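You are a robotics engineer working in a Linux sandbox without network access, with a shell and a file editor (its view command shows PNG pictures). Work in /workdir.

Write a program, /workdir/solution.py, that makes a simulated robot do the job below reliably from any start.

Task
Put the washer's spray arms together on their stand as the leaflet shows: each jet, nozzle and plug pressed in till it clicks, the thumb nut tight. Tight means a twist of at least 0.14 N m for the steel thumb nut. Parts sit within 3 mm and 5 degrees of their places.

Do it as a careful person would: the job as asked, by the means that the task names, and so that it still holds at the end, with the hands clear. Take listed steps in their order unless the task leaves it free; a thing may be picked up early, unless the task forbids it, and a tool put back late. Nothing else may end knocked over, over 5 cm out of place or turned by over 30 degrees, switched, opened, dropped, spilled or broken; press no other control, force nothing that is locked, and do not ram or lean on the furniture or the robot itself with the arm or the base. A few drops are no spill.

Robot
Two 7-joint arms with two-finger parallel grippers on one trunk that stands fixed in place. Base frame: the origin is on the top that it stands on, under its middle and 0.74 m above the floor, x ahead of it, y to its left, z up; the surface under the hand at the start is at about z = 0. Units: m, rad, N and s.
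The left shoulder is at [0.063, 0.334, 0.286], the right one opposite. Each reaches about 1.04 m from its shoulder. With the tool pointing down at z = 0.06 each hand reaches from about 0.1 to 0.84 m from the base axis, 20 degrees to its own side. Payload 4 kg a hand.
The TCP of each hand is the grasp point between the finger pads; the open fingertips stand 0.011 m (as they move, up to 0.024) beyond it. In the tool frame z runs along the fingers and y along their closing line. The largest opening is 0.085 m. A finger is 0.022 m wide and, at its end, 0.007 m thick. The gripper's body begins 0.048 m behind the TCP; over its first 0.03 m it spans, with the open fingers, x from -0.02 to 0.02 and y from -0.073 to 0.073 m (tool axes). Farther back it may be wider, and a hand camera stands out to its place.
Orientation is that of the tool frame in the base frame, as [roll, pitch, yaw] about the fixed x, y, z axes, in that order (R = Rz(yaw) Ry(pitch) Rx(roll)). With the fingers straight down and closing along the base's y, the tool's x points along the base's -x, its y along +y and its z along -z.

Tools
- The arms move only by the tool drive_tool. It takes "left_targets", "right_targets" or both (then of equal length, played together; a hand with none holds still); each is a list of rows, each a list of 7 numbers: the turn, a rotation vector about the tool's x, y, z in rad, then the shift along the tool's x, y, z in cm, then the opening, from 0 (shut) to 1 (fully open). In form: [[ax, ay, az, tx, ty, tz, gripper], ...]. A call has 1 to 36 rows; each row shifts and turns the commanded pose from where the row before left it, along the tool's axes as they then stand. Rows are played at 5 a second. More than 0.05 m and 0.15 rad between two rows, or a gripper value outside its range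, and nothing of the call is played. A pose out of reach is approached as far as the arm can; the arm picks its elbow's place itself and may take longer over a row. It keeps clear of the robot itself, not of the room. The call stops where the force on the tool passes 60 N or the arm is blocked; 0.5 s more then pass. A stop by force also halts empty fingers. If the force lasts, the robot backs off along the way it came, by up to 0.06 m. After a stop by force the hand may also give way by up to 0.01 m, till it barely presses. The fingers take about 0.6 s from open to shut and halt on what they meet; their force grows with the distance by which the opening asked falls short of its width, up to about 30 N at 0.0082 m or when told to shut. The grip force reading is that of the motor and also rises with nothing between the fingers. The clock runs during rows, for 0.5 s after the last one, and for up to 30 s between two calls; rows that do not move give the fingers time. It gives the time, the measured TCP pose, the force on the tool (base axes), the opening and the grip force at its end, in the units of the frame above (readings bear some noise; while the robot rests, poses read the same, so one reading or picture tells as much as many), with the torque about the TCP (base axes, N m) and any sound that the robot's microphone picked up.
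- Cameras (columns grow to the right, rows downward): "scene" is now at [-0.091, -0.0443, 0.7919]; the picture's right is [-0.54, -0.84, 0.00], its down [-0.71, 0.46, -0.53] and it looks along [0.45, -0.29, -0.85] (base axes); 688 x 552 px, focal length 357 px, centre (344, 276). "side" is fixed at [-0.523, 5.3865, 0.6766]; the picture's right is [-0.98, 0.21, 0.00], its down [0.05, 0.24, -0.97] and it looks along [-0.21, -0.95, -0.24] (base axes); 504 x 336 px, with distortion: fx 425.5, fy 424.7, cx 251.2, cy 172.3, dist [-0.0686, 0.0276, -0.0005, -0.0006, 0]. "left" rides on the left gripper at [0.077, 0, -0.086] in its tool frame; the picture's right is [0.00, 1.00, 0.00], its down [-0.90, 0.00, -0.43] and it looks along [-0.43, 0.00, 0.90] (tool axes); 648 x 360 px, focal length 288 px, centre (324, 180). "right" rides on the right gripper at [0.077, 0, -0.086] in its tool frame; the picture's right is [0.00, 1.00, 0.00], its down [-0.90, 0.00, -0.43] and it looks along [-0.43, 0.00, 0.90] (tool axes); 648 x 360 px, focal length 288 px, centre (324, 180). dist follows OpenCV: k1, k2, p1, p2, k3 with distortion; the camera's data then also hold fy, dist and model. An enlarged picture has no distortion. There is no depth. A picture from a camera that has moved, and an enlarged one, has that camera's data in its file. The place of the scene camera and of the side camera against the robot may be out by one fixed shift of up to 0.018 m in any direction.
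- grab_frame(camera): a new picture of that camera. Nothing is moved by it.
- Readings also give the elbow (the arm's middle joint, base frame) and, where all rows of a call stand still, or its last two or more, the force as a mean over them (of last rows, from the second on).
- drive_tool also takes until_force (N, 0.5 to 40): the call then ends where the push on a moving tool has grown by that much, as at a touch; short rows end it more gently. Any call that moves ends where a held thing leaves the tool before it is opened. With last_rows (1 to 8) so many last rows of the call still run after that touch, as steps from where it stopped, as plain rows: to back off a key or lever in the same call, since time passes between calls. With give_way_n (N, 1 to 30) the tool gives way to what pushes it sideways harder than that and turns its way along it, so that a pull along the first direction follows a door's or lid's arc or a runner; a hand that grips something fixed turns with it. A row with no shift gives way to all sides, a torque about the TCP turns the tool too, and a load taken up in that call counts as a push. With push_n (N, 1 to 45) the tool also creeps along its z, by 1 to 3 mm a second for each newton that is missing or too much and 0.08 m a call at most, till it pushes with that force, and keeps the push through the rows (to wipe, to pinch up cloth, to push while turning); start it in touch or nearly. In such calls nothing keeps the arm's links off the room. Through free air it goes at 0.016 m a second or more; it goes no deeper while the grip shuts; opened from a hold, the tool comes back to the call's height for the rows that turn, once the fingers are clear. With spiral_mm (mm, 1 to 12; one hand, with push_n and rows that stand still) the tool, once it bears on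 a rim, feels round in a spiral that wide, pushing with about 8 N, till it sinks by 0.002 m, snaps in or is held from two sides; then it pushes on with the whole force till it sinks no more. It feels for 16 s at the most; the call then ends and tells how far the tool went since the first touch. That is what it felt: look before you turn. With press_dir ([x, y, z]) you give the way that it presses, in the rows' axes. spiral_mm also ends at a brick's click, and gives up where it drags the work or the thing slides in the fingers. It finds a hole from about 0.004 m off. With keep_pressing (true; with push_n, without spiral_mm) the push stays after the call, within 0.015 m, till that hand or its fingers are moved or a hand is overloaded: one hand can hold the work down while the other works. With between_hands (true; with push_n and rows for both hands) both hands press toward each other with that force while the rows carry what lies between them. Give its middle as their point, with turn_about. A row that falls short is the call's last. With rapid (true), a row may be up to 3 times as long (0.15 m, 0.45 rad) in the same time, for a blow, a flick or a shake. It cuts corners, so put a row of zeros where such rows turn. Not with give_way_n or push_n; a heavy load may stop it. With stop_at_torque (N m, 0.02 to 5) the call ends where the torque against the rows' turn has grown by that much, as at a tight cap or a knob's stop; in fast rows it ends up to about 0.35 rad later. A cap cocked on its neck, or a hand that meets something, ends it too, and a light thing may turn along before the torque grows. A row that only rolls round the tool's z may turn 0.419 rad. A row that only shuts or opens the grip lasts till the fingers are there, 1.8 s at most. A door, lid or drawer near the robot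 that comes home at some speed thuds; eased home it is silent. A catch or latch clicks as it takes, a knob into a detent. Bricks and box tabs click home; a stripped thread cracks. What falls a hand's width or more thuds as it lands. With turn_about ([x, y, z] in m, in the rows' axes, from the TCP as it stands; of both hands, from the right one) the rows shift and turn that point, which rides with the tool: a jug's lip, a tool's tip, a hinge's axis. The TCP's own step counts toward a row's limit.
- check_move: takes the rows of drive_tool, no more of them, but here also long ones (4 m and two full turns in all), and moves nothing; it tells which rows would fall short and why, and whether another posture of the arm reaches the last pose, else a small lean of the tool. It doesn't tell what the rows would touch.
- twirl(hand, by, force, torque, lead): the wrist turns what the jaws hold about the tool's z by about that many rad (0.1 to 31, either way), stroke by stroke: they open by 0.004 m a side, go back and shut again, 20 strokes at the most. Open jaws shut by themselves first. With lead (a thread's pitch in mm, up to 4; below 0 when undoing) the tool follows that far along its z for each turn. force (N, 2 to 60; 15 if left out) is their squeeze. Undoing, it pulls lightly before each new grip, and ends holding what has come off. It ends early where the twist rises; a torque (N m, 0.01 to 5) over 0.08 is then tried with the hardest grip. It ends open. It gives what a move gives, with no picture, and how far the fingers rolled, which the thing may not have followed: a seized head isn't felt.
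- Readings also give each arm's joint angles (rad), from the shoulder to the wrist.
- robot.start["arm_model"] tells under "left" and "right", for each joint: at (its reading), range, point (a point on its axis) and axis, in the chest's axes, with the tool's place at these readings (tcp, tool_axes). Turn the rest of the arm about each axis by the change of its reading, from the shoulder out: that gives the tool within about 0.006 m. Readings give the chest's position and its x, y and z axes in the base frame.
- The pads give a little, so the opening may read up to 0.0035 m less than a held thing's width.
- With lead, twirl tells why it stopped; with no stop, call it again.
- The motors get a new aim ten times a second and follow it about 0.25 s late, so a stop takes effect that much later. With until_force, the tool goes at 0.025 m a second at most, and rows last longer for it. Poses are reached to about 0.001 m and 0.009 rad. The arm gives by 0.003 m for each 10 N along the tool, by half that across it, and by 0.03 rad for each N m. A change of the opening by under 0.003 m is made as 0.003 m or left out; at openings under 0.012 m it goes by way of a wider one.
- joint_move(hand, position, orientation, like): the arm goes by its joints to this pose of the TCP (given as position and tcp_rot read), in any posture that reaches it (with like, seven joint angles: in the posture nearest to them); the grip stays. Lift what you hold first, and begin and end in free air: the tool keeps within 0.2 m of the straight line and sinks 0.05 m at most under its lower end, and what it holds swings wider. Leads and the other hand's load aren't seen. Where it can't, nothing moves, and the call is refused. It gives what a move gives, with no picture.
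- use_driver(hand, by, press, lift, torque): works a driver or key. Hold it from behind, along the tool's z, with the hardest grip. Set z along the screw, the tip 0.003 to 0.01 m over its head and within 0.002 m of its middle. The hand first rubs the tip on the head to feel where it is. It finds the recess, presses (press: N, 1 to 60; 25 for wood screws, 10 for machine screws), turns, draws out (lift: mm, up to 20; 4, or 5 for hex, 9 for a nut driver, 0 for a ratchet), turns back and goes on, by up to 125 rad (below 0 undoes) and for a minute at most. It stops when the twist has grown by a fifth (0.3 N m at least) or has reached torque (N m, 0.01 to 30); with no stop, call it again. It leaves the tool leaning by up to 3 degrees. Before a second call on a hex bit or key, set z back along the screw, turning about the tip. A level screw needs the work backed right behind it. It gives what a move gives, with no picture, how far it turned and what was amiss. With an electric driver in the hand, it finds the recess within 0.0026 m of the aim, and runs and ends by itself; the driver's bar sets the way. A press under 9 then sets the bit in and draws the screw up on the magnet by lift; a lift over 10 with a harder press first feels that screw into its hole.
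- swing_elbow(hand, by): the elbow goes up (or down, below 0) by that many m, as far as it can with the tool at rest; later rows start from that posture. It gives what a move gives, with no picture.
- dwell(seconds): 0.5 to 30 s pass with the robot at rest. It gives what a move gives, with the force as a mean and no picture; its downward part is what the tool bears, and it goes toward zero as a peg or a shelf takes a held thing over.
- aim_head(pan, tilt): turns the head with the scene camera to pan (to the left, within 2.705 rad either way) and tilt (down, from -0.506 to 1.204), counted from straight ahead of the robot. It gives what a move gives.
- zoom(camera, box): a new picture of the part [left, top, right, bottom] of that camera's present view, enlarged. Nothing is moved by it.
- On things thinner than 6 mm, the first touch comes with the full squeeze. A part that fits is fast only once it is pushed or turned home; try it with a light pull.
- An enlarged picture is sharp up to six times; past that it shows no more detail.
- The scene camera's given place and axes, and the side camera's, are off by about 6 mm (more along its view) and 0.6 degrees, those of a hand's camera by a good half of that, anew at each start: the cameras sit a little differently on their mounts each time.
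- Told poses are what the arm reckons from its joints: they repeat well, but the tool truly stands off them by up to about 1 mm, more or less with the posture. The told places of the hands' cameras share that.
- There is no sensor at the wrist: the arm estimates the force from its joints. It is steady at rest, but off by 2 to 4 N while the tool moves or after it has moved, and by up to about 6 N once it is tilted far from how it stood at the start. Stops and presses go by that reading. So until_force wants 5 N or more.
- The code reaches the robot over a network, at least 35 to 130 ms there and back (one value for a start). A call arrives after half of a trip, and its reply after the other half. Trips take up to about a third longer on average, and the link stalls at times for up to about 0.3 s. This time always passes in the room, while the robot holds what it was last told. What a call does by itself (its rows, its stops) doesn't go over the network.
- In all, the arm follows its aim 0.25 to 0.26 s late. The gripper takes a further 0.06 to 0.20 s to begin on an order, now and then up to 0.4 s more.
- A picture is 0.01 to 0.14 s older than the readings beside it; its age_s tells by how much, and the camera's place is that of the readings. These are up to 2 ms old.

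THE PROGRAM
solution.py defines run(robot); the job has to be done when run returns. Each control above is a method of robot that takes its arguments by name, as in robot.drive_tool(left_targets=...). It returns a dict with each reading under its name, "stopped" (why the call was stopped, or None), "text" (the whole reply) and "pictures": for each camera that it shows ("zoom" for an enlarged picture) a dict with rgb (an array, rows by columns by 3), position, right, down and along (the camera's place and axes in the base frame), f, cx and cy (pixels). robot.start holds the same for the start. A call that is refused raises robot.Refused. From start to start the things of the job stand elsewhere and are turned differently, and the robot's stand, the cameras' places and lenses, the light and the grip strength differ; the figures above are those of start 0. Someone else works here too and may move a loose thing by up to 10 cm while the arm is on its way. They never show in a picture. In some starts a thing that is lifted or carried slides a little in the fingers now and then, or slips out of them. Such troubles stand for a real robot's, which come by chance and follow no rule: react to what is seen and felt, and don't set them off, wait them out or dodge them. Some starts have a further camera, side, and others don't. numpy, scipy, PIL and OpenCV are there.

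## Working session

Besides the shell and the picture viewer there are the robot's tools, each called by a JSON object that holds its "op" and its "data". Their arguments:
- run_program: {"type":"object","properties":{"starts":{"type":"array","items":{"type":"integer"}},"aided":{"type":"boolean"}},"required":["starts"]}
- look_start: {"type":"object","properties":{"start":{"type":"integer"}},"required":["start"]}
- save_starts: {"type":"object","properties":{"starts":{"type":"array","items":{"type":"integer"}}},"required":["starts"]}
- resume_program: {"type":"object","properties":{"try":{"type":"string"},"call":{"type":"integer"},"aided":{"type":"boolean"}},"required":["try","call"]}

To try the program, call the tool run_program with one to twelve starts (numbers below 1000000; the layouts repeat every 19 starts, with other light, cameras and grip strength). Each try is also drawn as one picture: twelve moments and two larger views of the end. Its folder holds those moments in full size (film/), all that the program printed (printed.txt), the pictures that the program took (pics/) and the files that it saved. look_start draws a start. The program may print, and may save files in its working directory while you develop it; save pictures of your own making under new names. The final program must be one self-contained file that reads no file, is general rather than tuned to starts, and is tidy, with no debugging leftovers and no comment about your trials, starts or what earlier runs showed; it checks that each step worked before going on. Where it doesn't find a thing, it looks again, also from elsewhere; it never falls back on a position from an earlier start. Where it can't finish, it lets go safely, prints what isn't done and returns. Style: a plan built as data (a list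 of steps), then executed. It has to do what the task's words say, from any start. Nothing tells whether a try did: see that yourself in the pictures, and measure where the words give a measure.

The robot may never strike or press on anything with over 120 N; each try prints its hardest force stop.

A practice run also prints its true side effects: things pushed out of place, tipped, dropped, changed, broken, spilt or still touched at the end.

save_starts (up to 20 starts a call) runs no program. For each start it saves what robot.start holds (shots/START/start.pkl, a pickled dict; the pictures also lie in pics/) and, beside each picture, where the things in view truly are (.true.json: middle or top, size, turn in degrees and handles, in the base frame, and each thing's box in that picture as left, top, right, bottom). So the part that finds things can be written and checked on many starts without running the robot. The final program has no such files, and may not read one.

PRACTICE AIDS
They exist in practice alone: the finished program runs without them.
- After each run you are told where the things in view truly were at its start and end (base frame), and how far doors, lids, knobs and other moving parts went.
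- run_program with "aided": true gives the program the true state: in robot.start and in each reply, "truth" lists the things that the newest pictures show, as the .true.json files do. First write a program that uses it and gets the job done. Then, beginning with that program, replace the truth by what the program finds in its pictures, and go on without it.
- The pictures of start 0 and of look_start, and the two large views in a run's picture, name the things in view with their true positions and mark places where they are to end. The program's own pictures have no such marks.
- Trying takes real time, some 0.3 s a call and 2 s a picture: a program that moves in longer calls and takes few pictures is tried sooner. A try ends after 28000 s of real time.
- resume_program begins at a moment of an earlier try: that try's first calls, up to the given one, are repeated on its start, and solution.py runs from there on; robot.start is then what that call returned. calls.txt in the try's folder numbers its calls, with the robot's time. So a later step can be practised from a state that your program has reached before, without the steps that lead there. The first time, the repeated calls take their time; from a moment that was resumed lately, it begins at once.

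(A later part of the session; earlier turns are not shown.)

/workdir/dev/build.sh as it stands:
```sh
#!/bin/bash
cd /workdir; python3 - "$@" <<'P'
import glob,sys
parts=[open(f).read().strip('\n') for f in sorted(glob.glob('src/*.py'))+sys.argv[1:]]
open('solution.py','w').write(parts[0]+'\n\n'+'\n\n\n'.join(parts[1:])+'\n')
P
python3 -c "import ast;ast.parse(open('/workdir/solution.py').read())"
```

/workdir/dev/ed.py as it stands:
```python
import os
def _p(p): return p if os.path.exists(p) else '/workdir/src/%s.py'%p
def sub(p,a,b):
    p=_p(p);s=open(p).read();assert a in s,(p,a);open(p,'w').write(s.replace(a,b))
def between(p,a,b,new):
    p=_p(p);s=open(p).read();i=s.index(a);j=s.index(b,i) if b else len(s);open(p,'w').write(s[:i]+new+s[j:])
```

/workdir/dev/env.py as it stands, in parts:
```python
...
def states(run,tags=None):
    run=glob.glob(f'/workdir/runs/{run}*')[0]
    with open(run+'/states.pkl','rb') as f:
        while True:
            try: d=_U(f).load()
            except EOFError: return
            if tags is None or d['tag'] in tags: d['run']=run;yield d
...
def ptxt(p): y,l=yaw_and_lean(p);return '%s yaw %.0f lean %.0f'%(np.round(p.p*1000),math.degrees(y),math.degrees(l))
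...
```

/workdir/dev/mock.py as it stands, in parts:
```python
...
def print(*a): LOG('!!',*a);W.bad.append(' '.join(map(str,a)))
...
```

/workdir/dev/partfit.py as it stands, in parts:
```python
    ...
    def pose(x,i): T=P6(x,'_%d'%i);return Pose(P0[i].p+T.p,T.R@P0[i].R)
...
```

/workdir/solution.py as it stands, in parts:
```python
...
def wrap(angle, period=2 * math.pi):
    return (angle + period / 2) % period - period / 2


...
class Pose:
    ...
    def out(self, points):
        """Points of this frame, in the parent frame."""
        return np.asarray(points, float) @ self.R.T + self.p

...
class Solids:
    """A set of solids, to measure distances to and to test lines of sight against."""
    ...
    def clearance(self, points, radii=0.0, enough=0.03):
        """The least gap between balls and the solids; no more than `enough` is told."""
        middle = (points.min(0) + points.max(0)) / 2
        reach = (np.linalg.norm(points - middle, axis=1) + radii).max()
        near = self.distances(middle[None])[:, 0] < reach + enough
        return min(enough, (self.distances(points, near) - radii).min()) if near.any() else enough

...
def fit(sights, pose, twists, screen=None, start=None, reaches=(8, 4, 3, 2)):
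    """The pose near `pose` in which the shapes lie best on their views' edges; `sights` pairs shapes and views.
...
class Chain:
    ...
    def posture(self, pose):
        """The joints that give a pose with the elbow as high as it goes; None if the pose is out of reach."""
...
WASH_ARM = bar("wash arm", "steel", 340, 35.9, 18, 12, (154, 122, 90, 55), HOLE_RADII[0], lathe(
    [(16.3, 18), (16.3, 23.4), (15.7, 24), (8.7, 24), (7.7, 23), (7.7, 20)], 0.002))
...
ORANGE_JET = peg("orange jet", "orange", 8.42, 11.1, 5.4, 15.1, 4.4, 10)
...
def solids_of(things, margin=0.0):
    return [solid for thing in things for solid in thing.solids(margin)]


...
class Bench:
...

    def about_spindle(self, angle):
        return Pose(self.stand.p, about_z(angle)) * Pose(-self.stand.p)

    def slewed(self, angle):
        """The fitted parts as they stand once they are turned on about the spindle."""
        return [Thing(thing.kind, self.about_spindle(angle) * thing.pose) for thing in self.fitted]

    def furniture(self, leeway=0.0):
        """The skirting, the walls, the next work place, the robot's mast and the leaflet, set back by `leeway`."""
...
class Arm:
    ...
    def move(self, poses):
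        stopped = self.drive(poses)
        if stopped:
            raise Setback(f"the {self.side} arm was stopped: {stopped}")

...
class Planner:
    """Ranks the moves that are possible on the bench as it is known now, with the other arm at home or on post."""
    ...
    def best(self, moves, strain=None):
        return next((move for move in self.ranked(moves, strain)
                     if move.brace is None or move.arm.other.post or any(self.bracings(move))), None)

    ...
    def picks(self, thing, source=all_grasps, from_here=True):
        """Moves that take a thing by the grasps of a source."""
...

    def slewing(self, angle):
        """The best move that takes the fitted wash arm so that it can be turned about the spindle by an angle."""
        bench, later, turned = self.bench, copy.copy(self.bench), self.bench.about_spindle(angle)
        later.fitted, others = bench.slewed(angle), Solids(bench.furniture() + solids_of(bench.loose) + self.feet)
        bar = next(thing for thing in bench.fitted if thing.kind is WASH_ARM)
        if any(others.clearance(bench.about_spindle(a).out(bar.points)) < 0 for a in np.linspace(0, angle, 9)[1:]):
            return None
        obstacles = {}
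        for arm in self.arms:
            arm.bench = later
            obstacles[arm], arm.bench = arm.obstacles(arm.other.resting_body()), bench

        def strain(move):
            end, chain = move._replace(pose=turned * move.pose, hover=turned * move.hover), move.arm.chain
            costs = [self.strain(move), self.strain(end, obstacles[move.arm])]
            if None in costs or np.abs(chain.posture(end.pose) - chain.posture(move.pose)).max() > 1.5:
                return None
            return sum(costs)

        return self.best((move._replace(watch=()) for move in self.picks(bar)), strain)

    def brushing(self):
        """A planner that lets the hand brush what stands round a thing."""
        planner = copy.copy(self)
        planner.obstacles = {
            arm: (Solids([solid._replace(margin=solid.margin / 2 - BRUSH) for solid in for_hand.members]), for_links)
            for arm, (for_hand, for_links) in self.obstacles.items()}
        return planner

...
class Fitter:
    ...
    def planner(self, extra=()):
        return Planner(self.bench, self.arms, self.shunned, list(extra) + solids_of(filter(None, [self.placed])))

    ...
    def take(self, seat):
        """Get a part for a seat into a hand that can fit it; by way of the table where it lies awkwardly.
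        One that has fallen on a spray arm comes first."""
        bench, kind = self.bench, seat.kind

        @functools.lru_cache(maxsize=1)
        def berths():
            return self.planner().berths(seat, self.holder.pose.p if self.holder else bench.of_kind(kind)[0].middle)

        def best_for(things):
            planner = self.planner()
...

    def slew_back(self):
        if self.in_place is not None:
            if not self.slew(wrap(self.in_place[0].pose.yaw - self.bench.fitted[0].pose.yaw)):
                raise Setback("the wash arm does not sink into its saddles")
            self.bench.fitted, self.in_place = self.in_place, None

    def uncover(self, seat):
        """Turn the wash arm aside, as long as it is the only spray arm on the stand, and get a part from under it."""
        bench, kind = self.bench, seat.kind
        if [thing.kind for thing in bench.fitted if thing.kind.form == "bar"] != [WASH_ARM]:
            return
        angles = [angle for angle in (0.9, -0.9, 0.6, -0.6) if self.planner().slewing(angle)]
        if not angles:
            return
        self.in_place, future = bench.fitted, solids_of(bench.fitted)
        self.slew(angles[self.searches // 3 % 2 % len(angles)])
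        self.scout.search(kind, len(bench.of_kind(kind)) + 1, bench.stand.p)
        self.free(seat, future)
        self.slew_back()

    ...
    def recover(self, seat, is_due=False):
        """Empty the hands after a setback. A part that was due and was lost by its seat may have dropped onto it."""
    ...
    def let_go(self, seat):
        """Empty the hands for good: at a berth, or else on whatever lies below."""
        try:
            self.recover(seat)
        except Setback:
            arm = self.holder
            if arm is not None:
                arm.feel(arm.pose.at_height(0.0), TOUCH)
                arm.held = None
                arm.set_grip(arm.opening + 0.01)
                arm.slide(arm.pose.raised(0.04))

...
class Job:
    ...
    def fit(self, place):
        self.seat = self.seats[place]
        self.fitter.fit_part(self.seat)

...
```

```bash
cd /workdir; python3 - <<'P'
exec(open('dev/ed.py').read())
between('72_planner','    def slewing','    def brushing','''    def slewing(self, angle):
        """The best move that takes the fitted wash arm so that it can be turned about the spindle by an angle."""
        bench, turned = self.bench, self.bench.about_spindle(angle)
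        bar = next(thing for thing in bench.fitted if thing.kind is WASH_ARM)
        around = Solids(bench.furniture() + solids_of(bench.loose) + self.feet)
        if any(around.clearance(bench.about_spindle(part).out(bar.points)) < 0 for part in np.linspace(0, angle, 9)):
            return None
        fitted, bench.fitted = bench.fitted, bench.slewed(angle)
        later, bench.fitted = Planner(bench, self.arms, self.shunned, self.extra), fitted

        def strain(move):
            end, chain = move._replace(pose=turned * move.pose, hover=turned * move.hover), move.arm.chain
            costs = [self.strain(move), later.strain(end)]
            if None in costs or np.abs(chain.posture(end.pose) - chain.posture(move.pose)).max() > 1.5:
                return None
            return sum(costs)

        return self.best((move._replace(watch=()) for move in self.picks(bar)), strain)

''')
sub('72_planner','for part in np.linspace(0, angle, 9)):','for part in sweep):')
sub('72_planner','''        bench, turned = self.bench, self.bench.about_spindle(angle)
''','''        bench, turned, sweep = self.bench, self.bench.about_spindle(angle), np.linspace(0.0, angle, 9)[1:]
''')
sub('80_fitter','for angle in (0.9, -0.9, 0.6, -0.6) if','for angle in (0.9, -0.9) if')
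sub('80_fitter','angles[self.searches // 3 % 2 % len(angles)]','angles[self.searches % len(angles)]')
sub('80_fitter','''        try:
            self.recover(seat)
        except Setback:''','''        try:
            self.recover(seat)
            self.slew_back()
        except Setback:''')
sub('80_fitter','''    def slew_back(self):
''','''    def slew_back(self):
        """Return the wash arm to its saddles, if it is turned aside."""
''')
sub('80_fitter','''        One that has fallen on a spray arm comes first."""''','''        One that has fallen on a spray arm comes first; one that stays out of sight or reach is sought under it."""''')
sub('52_bench','''    def about_spindle(self, angle):
''','''    def about_spindle(self, angle):
        """The motion that turns things about the spindle."""
''')
P
dev/build.sh; cat > /tmp/d21.py <<'P'
exec(open('dev/env.py').read())
for d in states('057_start49',('step',)):
    if d['seat'] is not None and d['seat'].kind is ORANGE_JET and len(d['fitter'].bench.fitted)>5: break
f=d['fitter'];b=f.bench
for a in f.arms: a.bench=b
f.shunned=[];fit=b.fitted
for ang in (0.9,-0.9):
    m=f.planner().slewing(ang);print(ang,m and (m.arm.side,ptxt(m.pose),round(m.cost,2)),b.fitted is fit)
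b.fitted=b.slewed(0.9);print(wrap(fit[0].pose.yaw-b.fitted[0].pose.yaw));m=f.planner().slewing(-0.9);print(m and ptxt(m.pose))
P
timeout 60 python3 /tmp/d21.py; awk 'length>120' solution.py; python3 -m pyflakes solution.py 2>&1 | head; diff backup/solution_058.py solution.py; cp solution.py backup/solution_062.py; cp -r src backup/src_062
```

```text
0.9 ('left', '[375. -17.  61.] yaw -90 lean -23', np.float64(1.17)) True
-0.9 ('left', '[375. -17.  61.] yaw -90 lean -23', np.float64(1.17)) True
-0.9000000000000004
[388. -11.  61.] yaw -38 lean -23
python3.13: No module named pyflakes
1047a1048,1055
>     def about_spindle(self, angle):
>         """The motion that turns things about the spindle."""
>         return Pose(self.stand.p, about_z(angle)) * Pose(-self.stand.p)
> 
>     def slewed(self, angle):
>         """The fitted parts as they stand once they are turned on about the spindle."""
>         return [Thing(thing.kind, self.about_spindle(angle) * thing.pose) for thing in self.fitted]
> 
2211c2219
<     def freeing_sweep(self, thing):
---
>     def freeing_sweep(self, thing, may_brush):
2215a2224
>         planner, others = (self.brushing(), others.brushing()) if may_brush else (self, others)
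2220c2229
<             return self.strain(move) if is_free and move.arm.ease(end, for_links) > 0.06 else None
---
>             return planner.strain(move) if is_free and move.arm.ease(end, for_links) > 0.06 else None
2223a2233,2251
>     def slewing(self, angle):
>         """The best move that takes the fitted wash arm so that it can be turned about the spindle by an angle."""
>         bench, turned, sweep = self.bench, self.bench.about_spindle(angle), np.linspace(0.0, angle, 9)[1:]
>         bar = next(thing for thing in bench.fitted if thing.kind is WASH_ARM)
>         around = Solids(bench.furniture() + solids_of(bench.loose) + self.feet)
>         if any(around.clearance(bench.about_spindle(part).out(bar.points)) < 0 for part in sweep):
>             return None
>         fitted, bench.fitted = bench.fitted, bench.slewed(angle)
>         later, bench.fitted = Planner(bench, self.arms, self.shunned, self.extra), fitted
> 
>         def strain(move):
>             end, chain = move._replace(pose=turned * move.pose, hover=turned * move.hover), move.arm.chain
>             costs = [self.strain(move), later.strain(end)]
>             if None in costs or np.abs(chain.posture(end.pose) - chain.posture(move.pose)).max() > 1.5:
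>                 return None
>             return sum(costs)
> 
>         return self.best((move._replace(watch=()) for move in self.picks(bar)), strain)
> 
2234a2263
>         sweeps = (self.freeing_sweep(thing, may_brush) for may_brush in (False, True) for thing in small)
2236,2237c2265
<                 or self.brushing().shifting_pick(small, berths, tight_grasps)
<                 or next(filter(None, map(self.freeing_sweep, small)), None))
---
>                 or self.brushing().shifting_pick(small, berths, tight_grasps) or next(filter(None, sweeps), None))
2335c2363,2364
<         self.clicks_before = self.misses = 0
---
>         self.clicks_before = self.misses = self.searches = 0
>         self.in_place = None  # the fitted parts as they belong, while the wash arm is turned aside
2471c2500
<         One that has fallen on a spray arm comes first."""
---
>         One that has fallen on a spray arm comes first; one that stays out of sight or reach is sought under it."""
2492c2521
<                 self.shunned = []
---
>                 self.shunned, self.searches = [], self.searches + 1
2493a2523,2524
>                 if self.searches % 3 == 0 and choose() is None:
>                     self.uncover(seat)
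2501a2533,2571
>     def slew(self, angle):
>         """Lift the fitted wash arm out of its saddles, and turn it about the spindle. Tells whether it is down."""
>         bench = self.bench
>         move = self.reach(lambda: self.planner().slewing(angle), "turn the wash arm")
>         arm, lifted = move.arm, move.pose.raised(0.026)
>         if arm.feel(move.pose, TOUCH) > 0.004:
>             self.give_up(move, "the fingers met something by the wash arm")
>         arm.set_grip(0.0)
>         try:
>             arm.slide(lifted, 0.005)
>             arm.move([bench.about_spindle(part) * lifted for part in np.linspace(0.0, angle, 13)[1:]])
>             return any(arm.feel(bench.about_spindle(angle + more) * move.pose, TOUCH) < 0.004
>                        for more in (0.0, 0.015, -0.015))
>         finally:
>             bench.fitted = bench.slewed(Pose(R=arm.pose.R @ move.pose.R.T).yaw)
>             arm.set_grip(move.opening)
>             arm.slide(arm.pose.at_height(move.hover.p[2]))
> 
>     def slew_back(self):
>         """Return the wash arm to its saddles, if it is turned aside."""
>         if self.in_place is not None:
>             if not self.slew(wrap(self.in_place[0].pose.yaw - self.bench.fitted[0].pose.yaw)):
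>                 raise Setback("the wash arm does not sink into its saddles")
>             self.bench.fitted, self.in_place = self.in_place, None
> 
>     def uncover(self, seat):
>         """Turn the wash arm aside, as long as it is the only spray arm on the stand, and get a part from under it."""
>         bench, kind = self.bench, seat.kind
>         if [thing.kind for thing in bench.fitted if thing.kind.form == "bar"] != [WASH_ARM]:
>             return
>         angles = [angle for angle in (0.9, -0.9) if self.planner().slewing(angle)]
>         if not angles:
>             return
>         self.in_place, future = bench.fitted, solids_of(bench.fitted)
>         self.slew(angles[self.searches % len(angles)])
>         self.scout.search(kind, len(bench.of_kind(kind)) + 1, bench.stand.p)
>         self.free(seat, future)
>         self.slew_back()
> 
2751c2821,2822
<         self.recover(seat, is_due=True)
---
>         self.recover(seat, is_due=self.in_place is None)
>         self.slew_back()
2764c2835
<         self.placed, self.shunned = None, []
---
>         self.placed, self.shunned, self.searches = None, [], 0
2789a2861
>             self.slew_back()
```

{"op": "run_program", "data": {"starts": [74,75,76,77,78,79,80,81,82,83]}}

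```text
start 74: the program ran to its end; ended at 1790 s after 1075 calls; force stops 0; side effects: none; picture: runs/062_start74/film.png
truly, at the start (base frame, m): bearing ring middle [0.539, -0.007, 0.005], turned 50.0 degrees; wide wash arm middle [0.298, -0.118, 0.012], turned 4.0 degrees; spacer sleeve middle [0.529, -0.843, 0.011], turned -71.0 degrees; narrow rinse arm middle [0.172, -0.493, 0.008], turned 78.0 degrees; brass bush middle [0.393, -0.551, 0.004], turned -49.0 degrees; steel thumb nut middle [0.479, -0.567, 0.008], turned -19.0 degrees; red rinse nozzle middle [0.411, -0.516, 0.007], turned -15.0 degrees; red rinse nozzle middle [0.375, -0.664, 0.007], turned -88.0 degrees; red rinse nozzle middle [0.624, -0.727, 0.007], turned 42.0 degrees; red rinse nozzle middle [0.086, -0.635, 0.007], turned 59.0 degrees; blue wash jet middle [0.493, -0.189, 0.009], turned 170.0 degrees; blue wash jet middle [0.411, -0.268, 0.015], turned -60.0 degrees; blue wash jet middle [0.33, -0.222, 0.015], turned 109.0 degrees; blue wash jet middle [0.533, -0.072, 0.009], turned 176.0 degrees; orange wash jet middle [0.062, -0.055, 0.009], turned 8.0 degrees; orange wash jet middle [0.383, -0.196, 0.008], turned 44.0 degrees
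truly, at the end (base frame, m): bearing ring middle [0.374, -0.351, 0.029], turned 50.0 degrees; wide wash arm middle [0.374, -0.349, 0.046], turned -90.0 degrees; spacer sleeve middle [0.374, -0.35, 0.069], turned -106.0 degrees; narrow rinse arm middle [0.373, -0.35, 0.088], turned 90.0 degrees; brass bush middle [0.374, -0.35, 0.1], turned -49.0 degrees; steel thumb nut middle [0.374, -0.35, 0.112], turned -19.0 degrees; red rinse nozzle middle [0.431, -0.35, 0.099], turned 64.0 degrees; red rinse nozzle middle [0.479, -0.35, 0.099], turned -87.0 degrees; red rinse nozzle middle [0.267, -0.349, 0.1], turned 165.0 degrees; red rinse nozzle middle [0.315, -0.349, 0.099], turned 61.0 degrees; blue wash jet middle [0.374, -0.439, 0.055], turned 41.0 degrees; blue wash jet middle [0.374, -0.404, 0.055], turned 176.0 degrees; blue wash jet middle [0.374, -0.294, 0.055], turned 176.0 degrees; blue wash jet middle [0.374, -0.259, 0.054], turned -3.0 degrees; orange wash jet middle [0.374, -0.471, 0.055], turned -108.0 degrees; orange wash jet middle [0.374, -0.227, 0.054], turned 171.0 degrees
fit the blue jet: the left arm was stopped: stopped (left hand): the held thing left the tool; the commanded pose is now the measured one
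the blue jet has slipped from the fingers
fit the red nozzle: the right arm was stopped: stopped (right hand): the held thing left the tool; the commanded pose is now the measured one
the red nozzle has slipped from the fingers
The spray arms are put together.

start 75: the program ran to its end; ended at 1790 s after 1102 calls; force stops 0; side effects: none; picture: runs/062_start75/film.png
truly, at the start (base frame, m): bearing ring middle [0.422, 0.197, 0.005], turned -114.0 degrees; wide wash arm middle [0.198, 0.197, 0.012], turned 8.0 degrees; spacer sleeve middle [0.174, -0.299, 0.011], turned -64.0 degrees; narrow rinse arm middle [0.224, -0.234, 0.008], turned -87.0 degrees; brass bush middle [0.542, -0.06, 0.004], turned -174.0 degrees; steel thumb nut middle [0.142, -0.086, 0.008], turned -83.0 degrees; red rinse nozzle middle [0.645, -0.428, 0.007], turned -145.0 degrees; red rinse nozzle middle [0.278, -0.285, 0.007], turned 84.0 degrees; red rinse nozzle middle [0.526, -0.218, 0.007], turned -139.0 degrees; red rinse nozzle middle [0.426, -0.535, 0.007], turned -23.0 degrees; blue wash jet middle [0.362, -0.096, 0.015], turned 95.0 degrees; blue wash jet middle [0.487, 0.116, 0.009], turned 38.0 degrees; blue wash jet middle [0.337, 0.449, 0.009], turned -12.0 degrees; orange wash jet middle [0.549, 0.115, 0.009], turned -114.0 degrees; orange wash jet middle [0.479, 0.211, 0.009], turned 37.0 degrees; black end plug middle [0.458, 0.426, 0.009], turned -26.0 degrees
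truly, at the end (base frame, m): bearing ring middle [0.374, -0.049, 0.029], turned -129.0 degrees; wide wash arm middle [0.374, -0.049, 0.046], turned 90.0 degrees; spacer sleeve middle [0.374, -0.049, 0.069], turned -64.0 degrees; narrow rinse arm middle [0.374, -0.05, 0.088], turned -90.0 degrees; brass bush middle [0.374, -0.051, 0.1], turned -175.0 degrees; steel thumb nut middle [0.374, -0.05, 0.112], turned -164.0 degrees; red rinse nozzle middle [0.316, -0.05, 0.099], turned -69.0 degrees; red rinse nozzle middle [0.432, -0.05, 0.099], turned 131.0 degrees; red rinse nozzle middle [0.48, -0.05, 0.099], turned 74.0 degrees; red rinse nozzle middle [0.268, -0.049, 0.099], turned 65.0 degrees; blue wash jet middle [0.374, 0.006, 0.055], turned 129.0 degrees; blue wash jet middle [0.374, -0.105, 0.055], turned 28.0 degrees; blue wash jet middle [0.374, 0.041, 0.056], turned 29.0 degrees; blue wash jet middle [0.375, -0.14, 0.055], turned -55.0 degrees; orange wash jet middle [0.375, -0.171, 0.055], turned -165.0 degrees; orange wash jet middle [0.374, 0.073, 0.055], turned 16.0 degrees
fit the thumb nut: the right arm was stopped: stopped (right hand): the held thing left the tool; the commanded pose is now the measured one
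the thumb nut has slipped from the fingers
The spray arms are put together.

start 76: the program ran to its end; ended at 1999 s after 1149 calls; force stops 0; side effects: none; picture: runs/062_start76/film.png
truly, at the start (base frame, m): bearing ring middle [0.367, 0.008, 0.005], turned -168.0 degrees; wide wash arm middle [0.34, -0.239, 0.012], turned 12.0 degrees; spacer sleeve middle [0.504, -0.488, 0.011], turned 62.0 degrees; narrow rinse arm middle [0.13, -0.498, 0.008], turned 141.0 degrees; brass bush middle [0.397, -0.88, 0.004], turned -21.0 degrees; steel thumb nut middle [0.605, -0.815, 0.008], turned 159.0 degrees; red rinse nozzle middle [0.3, -0.622, 0.007], turned -102.0 degrees; red rinse nozzle middle [0.418, -0.417, 0.013], turned 101.0 degrees; red rinse nozzle middle [0.364, -0.627, 0.007], turned -66.0 degrees; blue wash jet middle [0.469, -0.112, 0.009], turned -151.0 degrees; blue wash jet middle [0.355, -0.381, 0.015], turned -18.0 degrees; blue wash jet middle [0.511, 0.022, 0.009], turned -102.0 degrees; blue wash jet middle [0.517, -0.112, 0.009], turned -55.0 degrees; orange wash jet middle [0.158, -0.127, 0.009], turned -36.0 degrees; orange wash jet middle [0.202, -0.346, 0.009], turned 114.0 degrees; black end plug middle [0.575, -0.103, 0.009], turned 74.0 degrees
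truly, at the end (base frame, m): wide wash arm middle [0.374, -0.449, 0.046], turned -90.0 degrees; spacer sleeve middle [0.374, -0.45, 0.069], turned 62.0 degrees; narrow rinse arm middle [0.373, -0.449, 0.088], turned -90.0 degrees; brass bush middle [0.374, -0.45, 0.1], turned -21.0 degrees; steel thumb nut middle [0.374, -0.45, 0.112], turned 107.0 degrees; red rinse nozzle middle [0.479, -0.449, 0.099], turned -154.0 degrees; red rinse nozzle middle [0.431, -0.449, 0.099], turned 54.0 degrees; red rinse nozzle middle [0.267, -0.45, 0.099], turned 101.0 degrees; red rinse nozzle middle [0.315, -0.449, 0.1], turned 14.0 degrees; blue wash jet middle [0.374, -0.359, 0.054], turned 118.0 degrees; blue wash jet middle [0.374, -0.394, 0.055], turned -21.0 degrees; blue wash jet middle [0.374, -0.539, 0.055], turned 132.0 degrees; blue wash jet middle [0.374, -0.504, 0.055], turned -48.0 degrees; orange wash jet middle [0.374, -0.571, 0.055], turned 62.0 degrees; orange wash jet middle [0.374, -0.327, 0.054], turned 139.0 degrees; black end plug middle [0.373, -0.296, 0.054], turned 59.0 degrees
keep the spacer sleeve within reach: there is no way to take the spacer sleeve
fit the blue jet: the right arm was stopped: stopped (right hand): the held thing left the tool; the commanded pose is now the measured one
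the blue jet has slipped from the fingers
fit the orange jet: the left arm was stopped: stopped (left hand): the held thing left the tool; the commanded pose is now the measured one
the orange jet has slipped from the fingers
The spray arms are put together.

start 77: the program ran to its end; ended at 1932 s after 1108 calls; force stops 0; side effects: none; picture: runs/062_start77/film.png
truly, at the start (base frame, m): bearing ring middle [0.514, 0.225, 0.005], turned 58.0 degrees; wide wash arm middle [0.293, 0.109, 0.012], turned -3.0 degrees; spacer sleeve middle [0.539, -0.237, 0.011], turned 83.0 degrees; narrow rinse arm middle [0.462, -0.437, 0.008], turned 42.0 degrees; steel thumb nut middle [0.516, -0.295, 0.008], turned -108.0 degrees; red rinse nozzle middle [0.583, -0.608, 0.007], turned -20.0 degrees; blue wash jet middle [0.434, 0.003, 0.008], turned 77.0 degrees; blue wash jet middle [0.437, -0.165, 0.014], turned -134.0 degrees; blue wash jet middle [0.082, 0.065, 0.009], turned -110.0 degrees; blue wash jet middle [0.186, 0.262, 0.009], turned -7.0 degrees; orange wash jet middle [0.035, 0.138, 0.009], turned 47.0 degrees; orange wash jet middle [0.525, -0.046, 0.009], turned 154.0 degrees; black end plug middle [0.332, -0.135, 0.015], turned 13.0 degrees; black end plug middle [0.445, 0.043, 0.009], turned 153.0 degrees; leaflet middle [0.687, -0.181, 0.133], turned -90.0 degrees; nozzle board middle [0.289, -0.505, 0.007], turned -90.0 degrees
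truly, at the end (base frame, m): bearing ring middle [0.375, -0.15, 0.029], turned -17.0 degrees; wide wash arm middle [0.374, -0.149, 0.046], turned 90.0 degrees; spacer sleeve middle [0.374, -0.15, 0.069], turned 84.0 degrees; narrow rinse arm middle [0.373, -0.149, 0.088], turned 90.0 degrees; brass bush middle [0.375, -0.15, 0.1], turned 171.0 degrees; steel thumb nut middle [0.374, -0.15, 0.112], turned -108.0 degrees; red rinse nozzle middle [0.315, -0.149, 0.099], turned 42.0 degrees; red rinse nozzle middle [0.479, -0.149, 0.099], turned 41.0 degrees; blue wash jet middle [0.374, -0.094, 0.055], turned 41.0 degrees; blue wash jet middle [0.374, -0.204, 0.055], turned 169.0 degrees; blue wash jet middle [0.374, -0.239, 0.055], turned -149.0 degrees; blue wash jet middle [0.374, -0.059, 0.055], turned -23.0 degrees; orange wash jet middle [0.374, -0.271, 0.054], turned -154.0 degrees; orange wash jet middle [0.374, -0.027, 0.055], turned -34.0 degrees; black end plug middle [0.374, -0.303, 0.054], turned 86.0 degrees; black end plug middle [0.374, 0.005, 0.054], turned -134.0 degrees
fit the black end plug: the left arm was stopped: stopped (left hand): the held thing left the tool; the commanded pose is now the measured one
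the black end plug has slipped from the fingers
fit the brass bush: the right arm was stopped: stopped (right hand): the held thing left the tool; the commanded pose is now the measured one
the brass bush has slipped from the fingers
The spray arms are put together.

start 78: the program ran to its end; ended at 1578 s after 970 calls; force stops 0; side effects: none; picture: runs/062_start78/film.png
truly, at the start (base frame, m): bearing ring middle [0.506, -0.012, 0.005], turned 155.0 degrees; wide wash arm middle [0.393, 0.13, 0.012], turned -1.0 degrees; spacer sleeve middle [0.163, -0.274, 0.011], turned 7.0 degrees; narrow rinse arm middle [0.42, -0.366, 0.008], turned -91.0 degrees; brass bush middle [0.393, -0.509, 0.004], turned -68.0 degrees; steel thumb nut middle [0.466, -0.431, 0.008], turned 85.0 degrees; red rinse nozzle middle [0.301, -0.322, 0.007], turned -54.0 degrees; red rinse nozzle middle [0.265, -0.386, 0.007], turned 178.0 degrees; red rinse nozzle middle [0.527, -0.459, 0.007], turned -21.0 degrees; red rinse nozzle middle [0.137, -0.217, 0.007], turned 174.0 degrees; blue wash jet middle [0.145, 0.043, 0.009], turned 172.0 degrees; blue wash jet middle [0.211, -0.034, 0.009], turned -143.0 degrees; blue wash jet middle [0.324, 0.357, 0.009], turned 90.0 degrees; blue wash jet middle [0.359, -0.068, 0.015], turned -147.0 degrees; orange wash jet middle [0.188, 0.167, 0.009], turned -143.0 degrees; orange wash jet middle [0.439, 0.025, 0.009], turned 11.0 degrees
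truly, at the end (base frame, m): bearing ring middle [0.375, -0.15, 0.029], turned 107.0 degrees; wide wash arm middle [0.374, -0.149, 0.046], turned -90.0 degrees; spacer sleeve middle [0.374, -0.149, 0.069], turned 6.0 degrees; narrow rinse arm middle [0.374, -0.149, 0.088], turned -90.0 degrees; brass bush middle [0.373, -0.15, 0.1], turned -67.0 degrees; steel thumb nut middle [0.374, -0.15, 0.112], turned 87.0 degrees; red rinse nozzle middle [0.316, -0.149, 0.099], turned 14.0 degrees; red rinse nozzle middle [0.268, -0.15, 0.1], turned 14.0 degrees; red rinse nozzle middle [0.48, -0.149, 0.099], turned 45.0 degrees; red rinse nozzle middle [0.432, -0.149, 0.099], turned -177.0 degrees; blue wash jet middle [0.373, -0.059, 0.055], turned -105.0 degrees; blue wash jet middle [0.374, -0.204, 0.055], turned -178.0 degrees; blue wash jet middle [0.375, -0.239, 0.055], turned 73.0 degrees; blue wash jet middle [0.374, -0.094, 0.055], turned 46.0 degrees; orange wash jet middle [0.373, -0.027, 0.055], turned 169.0 degrees; orange wash jet middle [0.375, -0.271, 0.054], turned -9.0 degrees
fit the wash arm: the left arm was stopped: stopped (left hand): the held thing left the tool; the commanded pose is now the measured one
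the wash arm has slipped from the fingers
The spray arms are put together.

start 79: the program ran to its end; ended at 1656 s after 1017 calls; force stops 0; side effects: none; picture: runs/062_start79/film.png
truly, at the start (base frame, m): bearing ring middle [0.37, -0.055, 0.005], turned -73.0 degrees; wide wash arm middle [0.361, 0.01, 0.012], turned -1.0 degrees; narrow rinse arm middle [0.204, -0.457, 0.008], turned 84.0 degrees; brass bush middle [0.421, -0.487, 0.004], turned -92.0 degrees; steel thumb nut middle [0.437, -0.732, 0.008], turned 26.0 degrees; red rinse nozzle middle [0.374, -0.512, 0.007], turned 90.0 degrees; red rinse nozzle middle [0.514, -0.517, 0.007], turned 0.0 degrees; red rinse nozzle middle [0.525, -0.629, 0.007], turned -129.0 degrees; red rinse nozzle middle [0.377, -0.607, 0.007], turned 8.0 degrees; blue wash jet middle [0.461, -0.099, 0.013], turned 91.0 degrees; blue wash jet middle [0.482, 0.121, 0.009], turned 108.0 degrees; black end plug middle [0.615, 0.015, 0.009], turned -24.0 degrees; black end plug middle [0.411, -0.209, 0.015], turned -172.0 degrees; leaflet middle [0.648, -0.248, 0.133], turned -95.0 degrees; jet board middle [0.329, 0.12, 0.007], turned -90.0 degrees; nozzle board middle [0.289, -0.605, 0.007], turned -90.0 degrees
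truly, at the end (base frame, m): wide wash arm middle [0.374, -0.25, 0.046], turned 90.0 degrees; spacer sleeve middle [0.374, -0.25, 0.069], turned 59.0 degrees; narrow rinse arm middle [0.373, -0.249, 0.088], turned 90.0 degrees; brass bush middle [0.375, -0.25, 0.1], turned -93.0 degrees; steel thumb nut middle [0.374, -0.25, 0.112], turned 26.0 degrees; red rinse nozzle middle [0.431, -0.25, 0.099], turned 88.0 degrees; red rinse nozzle middle [0.479, -0.25, 0.099], turned 54.0 degrees; red rinse nozzle middle [0.315, -0.249, 0.099], turned -94.0 degrees; red rinse nozzle middle [0.267, -0.249, 0.099], turned 40.0 degrees; blue wash jet middle [0.375, -0.16, 0.054], turned -131.0 degrees; blue wash jet middle [0.374, -0.195, 0.055], turned 106.0 degrees; blue wash jet middle [0.374, -0.305, 0.055], turned -162.0 degrees; blue wash jet middle [0.374, -0.34, 0.055], turned 63.0 degrees; orange wash jet middle [0.374, -0.372, 0.055], turned 104.0 degrees; black end plug middle [0.374, -0.404, 0.054], turned -30.0 degrees; black end plug middle [0.375, -0.096, 0.054], turned -92.0 degrees
The spray arms are put together.

start 80: the program ran to its end; ended at 4711 s after 1767 calls; force stops 0; side effects: arm nut on the floor; picture: runs/062_start80/film.png
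truly, at the start (base frame, m): bearing ring middle [0.566, 0.299, 0.005], turned -34.0 degrees; wide wash arm middle [0.17, 0.15, 0.012], turned 173.0 degrees; spacer sleeve middle [0.323, -0.238, 0.011], turned -90.0 degrees; narrow rinse arm middle [0.286, -0.294, 0.008], turned -94.0 degrees; brass bush middle [0.409, -0.36, 0.004], turned 130.0 degrees; steel thumb nut middle [0.292, -0.441, 0.008], turned -17.0 degrees; red rinse nozzle middle [0.109, -0.216, 0.007], turned 45.0 degrees; red rinse nozzle middle [0.241, -0.229, 0.007], turned -128.0 degrees; blue wash jet middle [0.138, -0.019, 0.009], turned -3.0 degrees; blue wash jet middle [0.424, 0.246, 0.009], turned -11.0 degrees; blue wash jet middle [0.124, 0.221, 0.009], turned -39.0 degrees; orange wash jet middle [0.318, -0.02, 0.015], turned -21.0 degrees; orange wash jet middle [0.355, 0.331, 0.009], turned 11.0 degrees; black end plug middle [0.229, 0.435, 0.009], turned -33.0 degrees; black end plug middle [0.356, 0.409, 0.009], turned -57.0 degrees; leaflet middle [0.543, -0.002, 0.133], turned -97.0 degrees
truly, at the end (base frame, m): bearing ring middle [0.274, -0.05, 0.029], turned -78.0 degrees; wide wash arm middle [0.274, -0.049, 0.046], turned -90.0 degrees; spacer sleeve middle [0.274, -0.05, 0.069], turned -90.0 degrees; narrow rinse arm middle [0.274, -0.049, 0.088], turned -90.0 degrees; brass bush middle [0.274, -0.05, 0.1], turned 130.0 degrees; red rinse nozzle middle [0.168, -0.049, 0.099], turned -161.0 degrees; red rinse nozzle middle [0.332, -0.05, 0.099], turned 144.0 degrees; red rinse nozzle middle [0.38, -0.05, 0.099], turned 35.0 degrees; red rinse nozzle middle [0.216, -0.05, 0.099], turned -21.0 degrees; blue wash jet middle [0.274, 0.041, 0.055], turned 58.0 degrees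; blue wash jet middle [0.274, 0.006, 0.055], turned -146.0 degrees; blue wash jet middle [0.274, -0.104, 0.055], turned -16.0 degrees; blue wash jet middle [0.274, -0.139, 0.054], turned 129.0 degrees; orange wash jet middle [0.274, 0.072, 0.055], turned 27.0 degrees; orange wash jet middle [0.274, -0.171, 0.055], turned 59.0 degrees; black end plug middle [0.274, -0.203, 0.054], turned 86.0 degrees
keep the red nozzle within reach: there is no way to take the red nozzle
fit the red nozzle: the right arm was stopped: stopped (right hand): the held thing left the tool; the commanded pose is now the measured one
the red nozzle has slipped from the fingers
fit the thumb nut: the left arm was stopped: stopped (left hand): the held thing left the tool; the commanded pose is now the measured one
the thumb nut has slipped from the fingers
fit the thumb nut: no thumb nut is to be seen
fit the thumb nut: there is no way to take the thumb nut
fit the thumb nut: no thumb nut is to be seen
fit the thumb nut: no thumb nut is to be seen
fit the thumb nut: no thumb nut is to be seen
fit the thumb nut: no thumb nut is to be seen
fit the thumb nut: no thumb nut is to be seen
fit the thumb nut: no thumb nut is to be seen
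fit the thumb nut: no thumb nut is to be seen
fit the thumb nut: no thumb nut is to be seen
fit the thumb nut: no thumb nut is to be seen
Not done: fit the thumb nut

start 81: the program ran to its end; ended at 1661 s after 1046 calls; force stops 0; side effects: none; picture: runs/062_start81/film.png
truly, at the start (base frame, m): bearing ring middle [0.177, 0.149, 0.005], turned -132.0 degrees; wide wash arm middle [0.392, 0.104, 0.012], turned -2.0 degrees; spacer sleeve middle [0.388, -0.657, 0.011], turned -137.0 degrees; narrow rinse arm middle [0.432, -0.307, 0.008], turned -79.0 degrees; brass bush middle [0.503, -0.529, 0.004], turned -82.0 degrees; steel thumb nut middle [0.133, -0.138, 0.008], turned -38.0 degrees; red rinse nozzle middle [0.475, -0.44, 0.007], turned -85.0 degrees; blue wash jet middle [0.16, -0.05, 0.009], turned 16.0 degrees; blue wash jet middle [0.495, 0.052, 0.009], turned 98.0 degrees; blue wash jet middle [0.095, 0.125, 0.009], turned 39.0 degrees; blue wash jet middle [0.554, 0.254, 0.009], turned -18.0 degrees; orange wash jet middle [0.383, 0.317, 0.009], turned 167.0 degrees; orange wash jet middle [0.21, -0.014, 0.009], turned -66.0 degrees; black end plug middle [0.407, -0.11, 0.015], turned 0.0 degrees; black end plug middle [0.335, 0.027, 0.009], turned -113.0 degrees; nozzle board middle [0.289, -0.505, 0.007], turned -90.0 degrees
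truly, at the end (base frame, m): wide wash arm middle [0.374, -0.15, 0.046], turned -90.0 degrees; spacer sleeve middle [0.374, -0.15, 0.069], turned -135.0 degrees; narrow rinse arm middle [0.373, -0.15, 0.088], turned -90.0 degrees; brass bush middle [0.374, -0.15, 0.1], turned -83.0 degrees; steel thumb nut middle [0.374, -0.15, 0.112], turned -38.0 degrees; red rinse nozzle middle [0.431, -0.149, 0.099], turned -91.0 degrees; red rinse nozzle middle [0.315, -0.15, 0.099], turned 104.0 degrees; red rinse nozzle middle [0.479, -0.149, 0.099], turned 40.0 degrees; blue wash jet middle [0.374, -0.061, 0.056], turned -25.0 degrees; blue wash jet middle [0.374, -0.096, 0.055], turned 90.0 degrees; blue wash jet middle [0.374, -0.24, 0.054], turned -26.0 degrees; blue wash jet middle [0.374, -0.206, 0.055], turned -17.0 degrees; orange wash jet middle [0.375, -0.029, 0.055], turned 101.0 degrees; orange wash jet middle [0.374, -0.272, 0.054], turned -94.0 degrees; black end plug middle [0.373, -0.304, 0.054], turned -92.0 degrees; black end plug middle [0.375, 0.003, 0.054], turned 106.0 degrees
The spray arms are put together.

start 82: the program ran to its end; ended at 1502 s after 971 calls; force stops 0; side effects: none; picture: runs/062_start82/film.png
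truly, at the start (base frame, m): bearing ring middle [0.524, -0.351, 0.005], turned -170.0 degrees; wide wash arm middle [0.384, -0.2, 0.012], turned 0.0 degrees; spacer sleeve middle [0.279, -0.63, 0.011], turned -14.0 degrees; brass bush middle [0.38, -0.891, 0.004], turned 20.0 degrees; steel thumb nut middle [0.503, -0.543, 0.008], turned 21.0 degrees; red rinse nozzle middle [0.344, -0.408, 0.013], turned 12.0 degrees; red rinse nozzle middle [0.34, -0.632, 0.007], turned 89.0 degrees; red rinse nozzle middle [0.424, -0.551, 0.013], turned 67.0 degrees; red rinse nozzle middle [0.435, -0.625, 0.007], turned -21.0 degrees; blue wash jet middle [0.419, -0.416, 0.015], turned 90.0 degrees; blue wash jet middle [0.33, 0.023, 0.009], turned -152.0 degrees; blue wash jet middle [0.579, -0.015, 0.009], turned 25.0 degrees; orange wash jet middle [0.427, -0.28, 0.009], turned 36.0 degrees; orange wash jet middle [0.628, -0.093, 0.009], turned -51.0 degrees; black end plug middle [0.491, -0.273, 0.009], turned -143.0 degrees; leaflet middle [0.669, -0.458, 0.133], turned -93.0 degrees
truly, at the end (base frame, m): bearing ring middle [0.374, -0.451, 0.029], turned -169.0 degrees; wide wash arm middle [0.374, -0.449, 0.046], turned -90.0 degrees; spacer sleeve middle [0.373, -0.45, 0.069], turned -14.0 degrees; narrow rinse arm middle [0.374, -0.449, 0.088], turned -90.0 degrees; brass bush middle [0.375, -0.45, 0.1], turned 20.0 degrees; steel thumb nut middle [0.374, -0.45, 0.112], turned 21.0 degrees; red rinse nozzle middle [0.479, -0.449, 0.099], turned 125.0 degrees; red rinse nozzle middle [0.315, -0.45, 0.099], turned 59.0 degrees; red rinse nozzle middle [0.431, -0.449, 0.099], turned -2.0 degrees; red rinse nozzle middle [0.267, -0.449, 0.099], turned -64.0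 degrees; blue wash jet middle [0.374, -0.359, 0.055], turned 59.0 degrees; blue wash jet middle [0.374, -0.539, 0.055], turned -14.0 degrees; blue wash jet middle [0.374, -0.504, 0.055], turned -136.0 degrees; blue wash jet middle [0.374, -0.394, 0.055], turned 60.0 degrees; orange wash jet middle [0.375, -0.571, 0.055], turned 103.0 degrees; orange wash jet middle [0.373, -0.327, 0.055], turned 0.0 degrees
fit the blue jet: the blue jet does not show in its place
The spray arms are put together.

start 83: the program ran to its end; ended at 1787 s after 1045 calls; force stops 0; side effects: none; picture: runs/062_start83/film.png
truly, at the start (base frame, m): bearing ring middle [0.416, 0.279, 0.005], turned -101.0 degrees; wide wash arm middle [0.358, 0.145, 0.012], turned 0.0 degrees; narrow rinse arm middle [0.161, -0.128, 0.008], turned 176.0 degrees; brass bush middle [0.305, -0.289, 0.004], turned -151.0 degrees; steel thumb nut middle [0.533, -0.536, 0.008], turned 26.0 degrees; red rinse nozzle middle [0.376, -0.161, 0.013], turned -177.0 degrees; red rinse nozzle middle [0.319, -0.162, 0.013], turned -140.0 degrees; red rinse nozzle middle [0.355, -0.105, 0.013], turned -112.0 degrees; blue wash jet middle [0.273, 0.404, 0.009], turned -79.0 degrees; blue wash jet middle [0.483, 0.203, 0.009], turned -65.0 degrees; blue wash jet middle [0.326, -0.052, 0.015], turned 51.0 degrees; blue wash jet middle [0.324, 0.074, 0.009], turned -81.0 degrees; orange wash jet middle [0.074, 0.128, 0.009], turned 135.0 degrees; orange wash jet middle [0.533, 0.262, 0.009], turned 4.0 degrees; black end plug middle [0.151, 0.268, 0.009], turned -177.0 degrees; black end plug middle [0.15, 0.047, 0.009], turned 124.0 degrees
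truly, at the end (base frame, m): bearing ring middle [0.325, -0.1, 0.029], turned -116.0 degrees; wide wash arm middle [0.324, -0.1, 0.046], turned -90.0 degrees; spacer sleeve middle [0.324, -0.1, 0.069], turned 147.0 degrees; narrow rinse arm middle [0.324, -0.099, 0.088], turned -90.0 degrees; brass bush middle [0.324, -0.1, 0.1], turned -151.0 degrees; steel thumb nut middle [0.324, -0.1, 0.112], turned 16.0 degrees; red rinse nozzle middle [0.266, -0.099, 0.099], turned -34.0 degrees; red rinse nozzle middle [0.43, -0.1, 0.099], turned 75.0 degrees; red rinse nozzle middle [0.218, -0.099, 0.099], turned 64.0 degrees; red rinse nozzle middle [0.382, -0.099, 0.099], turned -109.0 degrees; blue wash jet middle [0.324, -0.19, 0.055], turned -58.0 degrees; blue wash jet middle [0.325, -0.01, 0.055], turned 97.0 degrees; blue wash jet middle [0.324, -0.155, 0.055], turned -27.0 degrees; blue wash jet middle [0.324, -0.045, 0.055], turned 135.0 degrees; orange wash jet middle [0.324, -0.222, 0.055], turned 87.0 degrees; orange wash jet middle [0.325, 0.022, 0.055], turned 14.0 degrees
fit the wash arm: the left arm was stopped: stopped (left hand): the held thing left the tool; the commanded pose is now the measured one
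the wash arm has slipped from the fingers
The spray arms are put together.
```

```bash
cd /workdir; cmp solution.py backup/solution_062.py && echo same; cat /tmp/e1.py; ls runs/062_start80 runs/062_start80/film; cat runs/062_start80/printed.txt | head -20
```

```text
same
import glob,cv2,numpy as np
from PIL import Image
ims=[]
for s in range(55,67):
    f=sorted(glob.glob(f'runs/058_start{s}/film/*.png'))[-1]
    im=np.array(Image.open(f).convert('RGB'))
    a=im.astype(float)+8
    blue=(a[...,2]>1.6*a[...,0])&(a[...,2]>45)
    red=(a[...,0]>2.0*a[...,1])&(a[...,0]>60)
    g=lambda m:cv2.GaussianBlur(m.astype(np.float32),(0,0),16)
    sc=np.minimum(g(blue),0.02)*np.minimum(g(red),0.02)*g(blue)**.3
    y,x=np.unravel_index(sc.argmax(),sc.shape)
    w,h=200,150
    x0=int(np.clip(x-w/2,0,im.shape[1]-w));y0=int(np.clip(y-h/2,0,im.shape[0]-h))
    c=cv2.resize(im[y0:y0+h,x0:x0+w],(480,360),interpolation=cv2.INTER_CUBIC)
    c=np.clip(c*(150/np.median(c)),0,255).astype(np.uint8)
    cv2.putText(c,str(s),(5,22),0,.7,(0,255,0),2);ims.append(c);print(s,im.shape,x,y)
Image.fromarray(np.vstack([np.hstack(ims[i:i+4]) for i in (0,4,8)])).save('pics/end058.png')
runs/062_start80:
calls.txt
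film
film.png
pics
printed.txt
solution.py

runs/062_start80/film:
00_0s.png
01_91s.png
02_241s.png
03_376s.png
04_742s.png
05_1142s.png
06_1577s.png
07_1977s.png
08_2747s.png
09_3384s.png
10_4459s.png
11_4711s.png
keep the red nozzle within reach: there is no way to take the red nozzle
fit the red nozzle: the right arm was stopped: stopped (right hand): the held thing left the tool; the commanded pose is now the measured one
the red nozzle has slipped from the fingers
fit the thumb nut: the left arm was stopped: stopped (left hand): the held thing left the tool; the commanded pose is now the measured one
the thumb nut has slipped from the fingers
fit the thumb nut: no thumb nut is to be seen
fit the thumb nut: there is no way to take the thumb nut
fit the thumb nut: no thumb nut is to be seen
fit the thumb nut: no thumb nut is to be seen
fit the thumb nut: no thumb nut is to be seen
fit the thumb nut: no thumb nut is to be seen
fit the thumb nut: no thumb nut is to be seen
fit the thumb nut: no thumb nut is to be seen
fit the thumb nut: no thumb nut is to be seen
fit the thumb nut: no thumb nut is to be seen
fit the thumb nut: no thumb nut is to be seen
Not done: fit the thumb nut
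```

View /workdir/runs/062_start80/film.png

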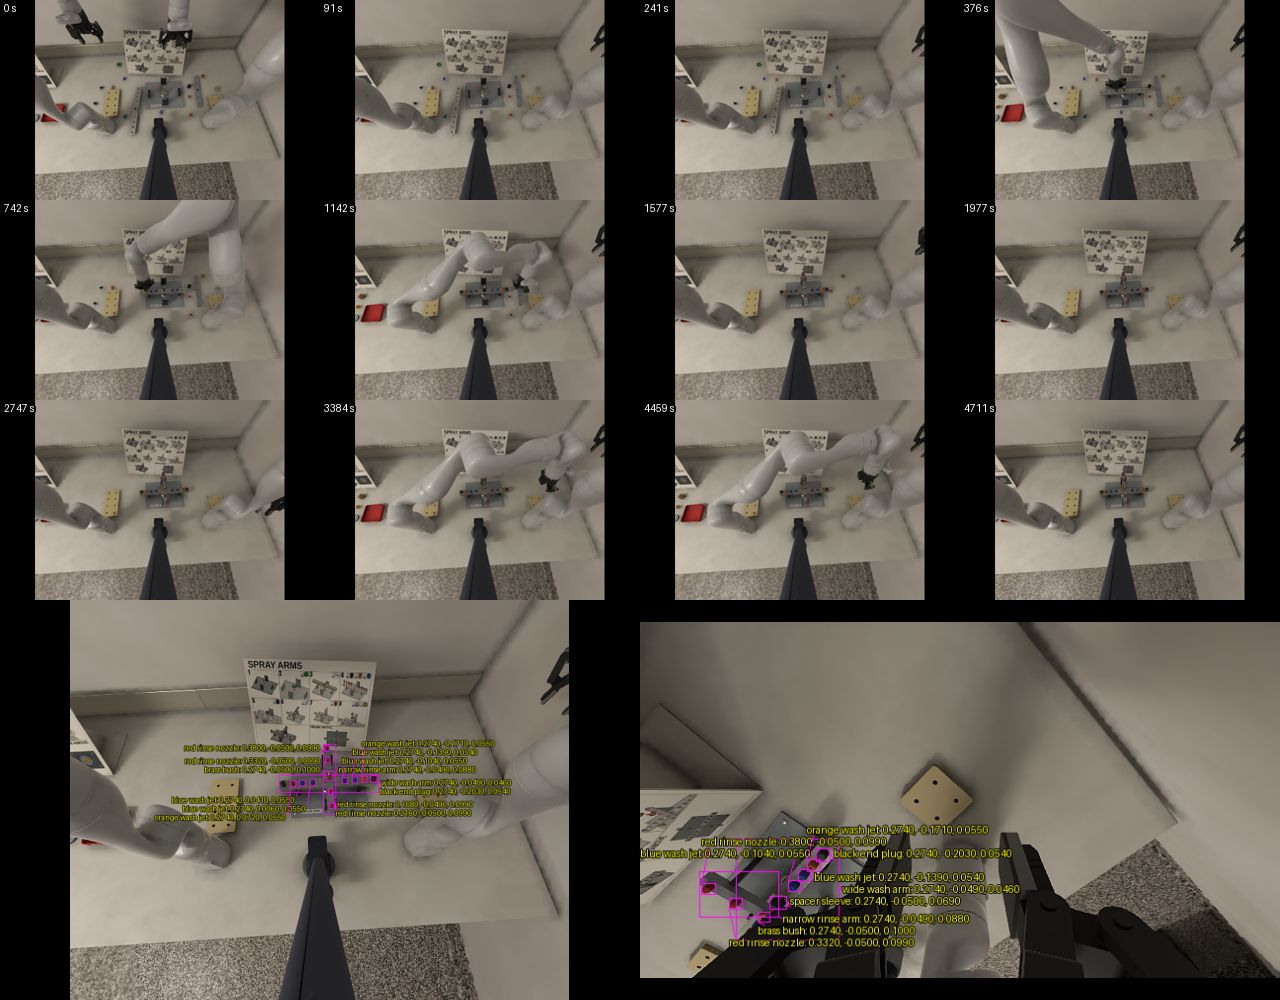

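```bash
cd /workdir; sed -e 's/range(55,67)/range(74,84)/; s/058_start/062_start/; s/end058/end062/' -e 's/^Image.fromarray/ims+=[ims[0]*0]*2\nImage.fromarray/' /tmp/e1.py > /tmp/e2.py; python3 /tmp/e2.py; for s in 74 75 76 77 78 79 81 82 83; do echo $s $(grep -c twirl runs/062_start$s/calls.txt); done; grep -n -i "start [0-9]\|trial\|debug\|TODO\|open(\|pickle\|truth" solution.py | head
```

```text
74 (400, 640, 3) 314 185
75 (400, 640, 3) 341 168
76 (400, 640, 3) 349 191
77 (400, 640, 3) 313 173
78 (400, 640, 3) 353 187
79 (400, 640, 3) 248 296
80 (400, 640, 3) 333 186
81 (400, 640, 3) 317 175
82 (400, 640, 3) 160 310
83 (400, 640, 3) 329 188
74 4
75 4
76 4
77 4
78 4
79 4
81 4
82 4
83 4
```

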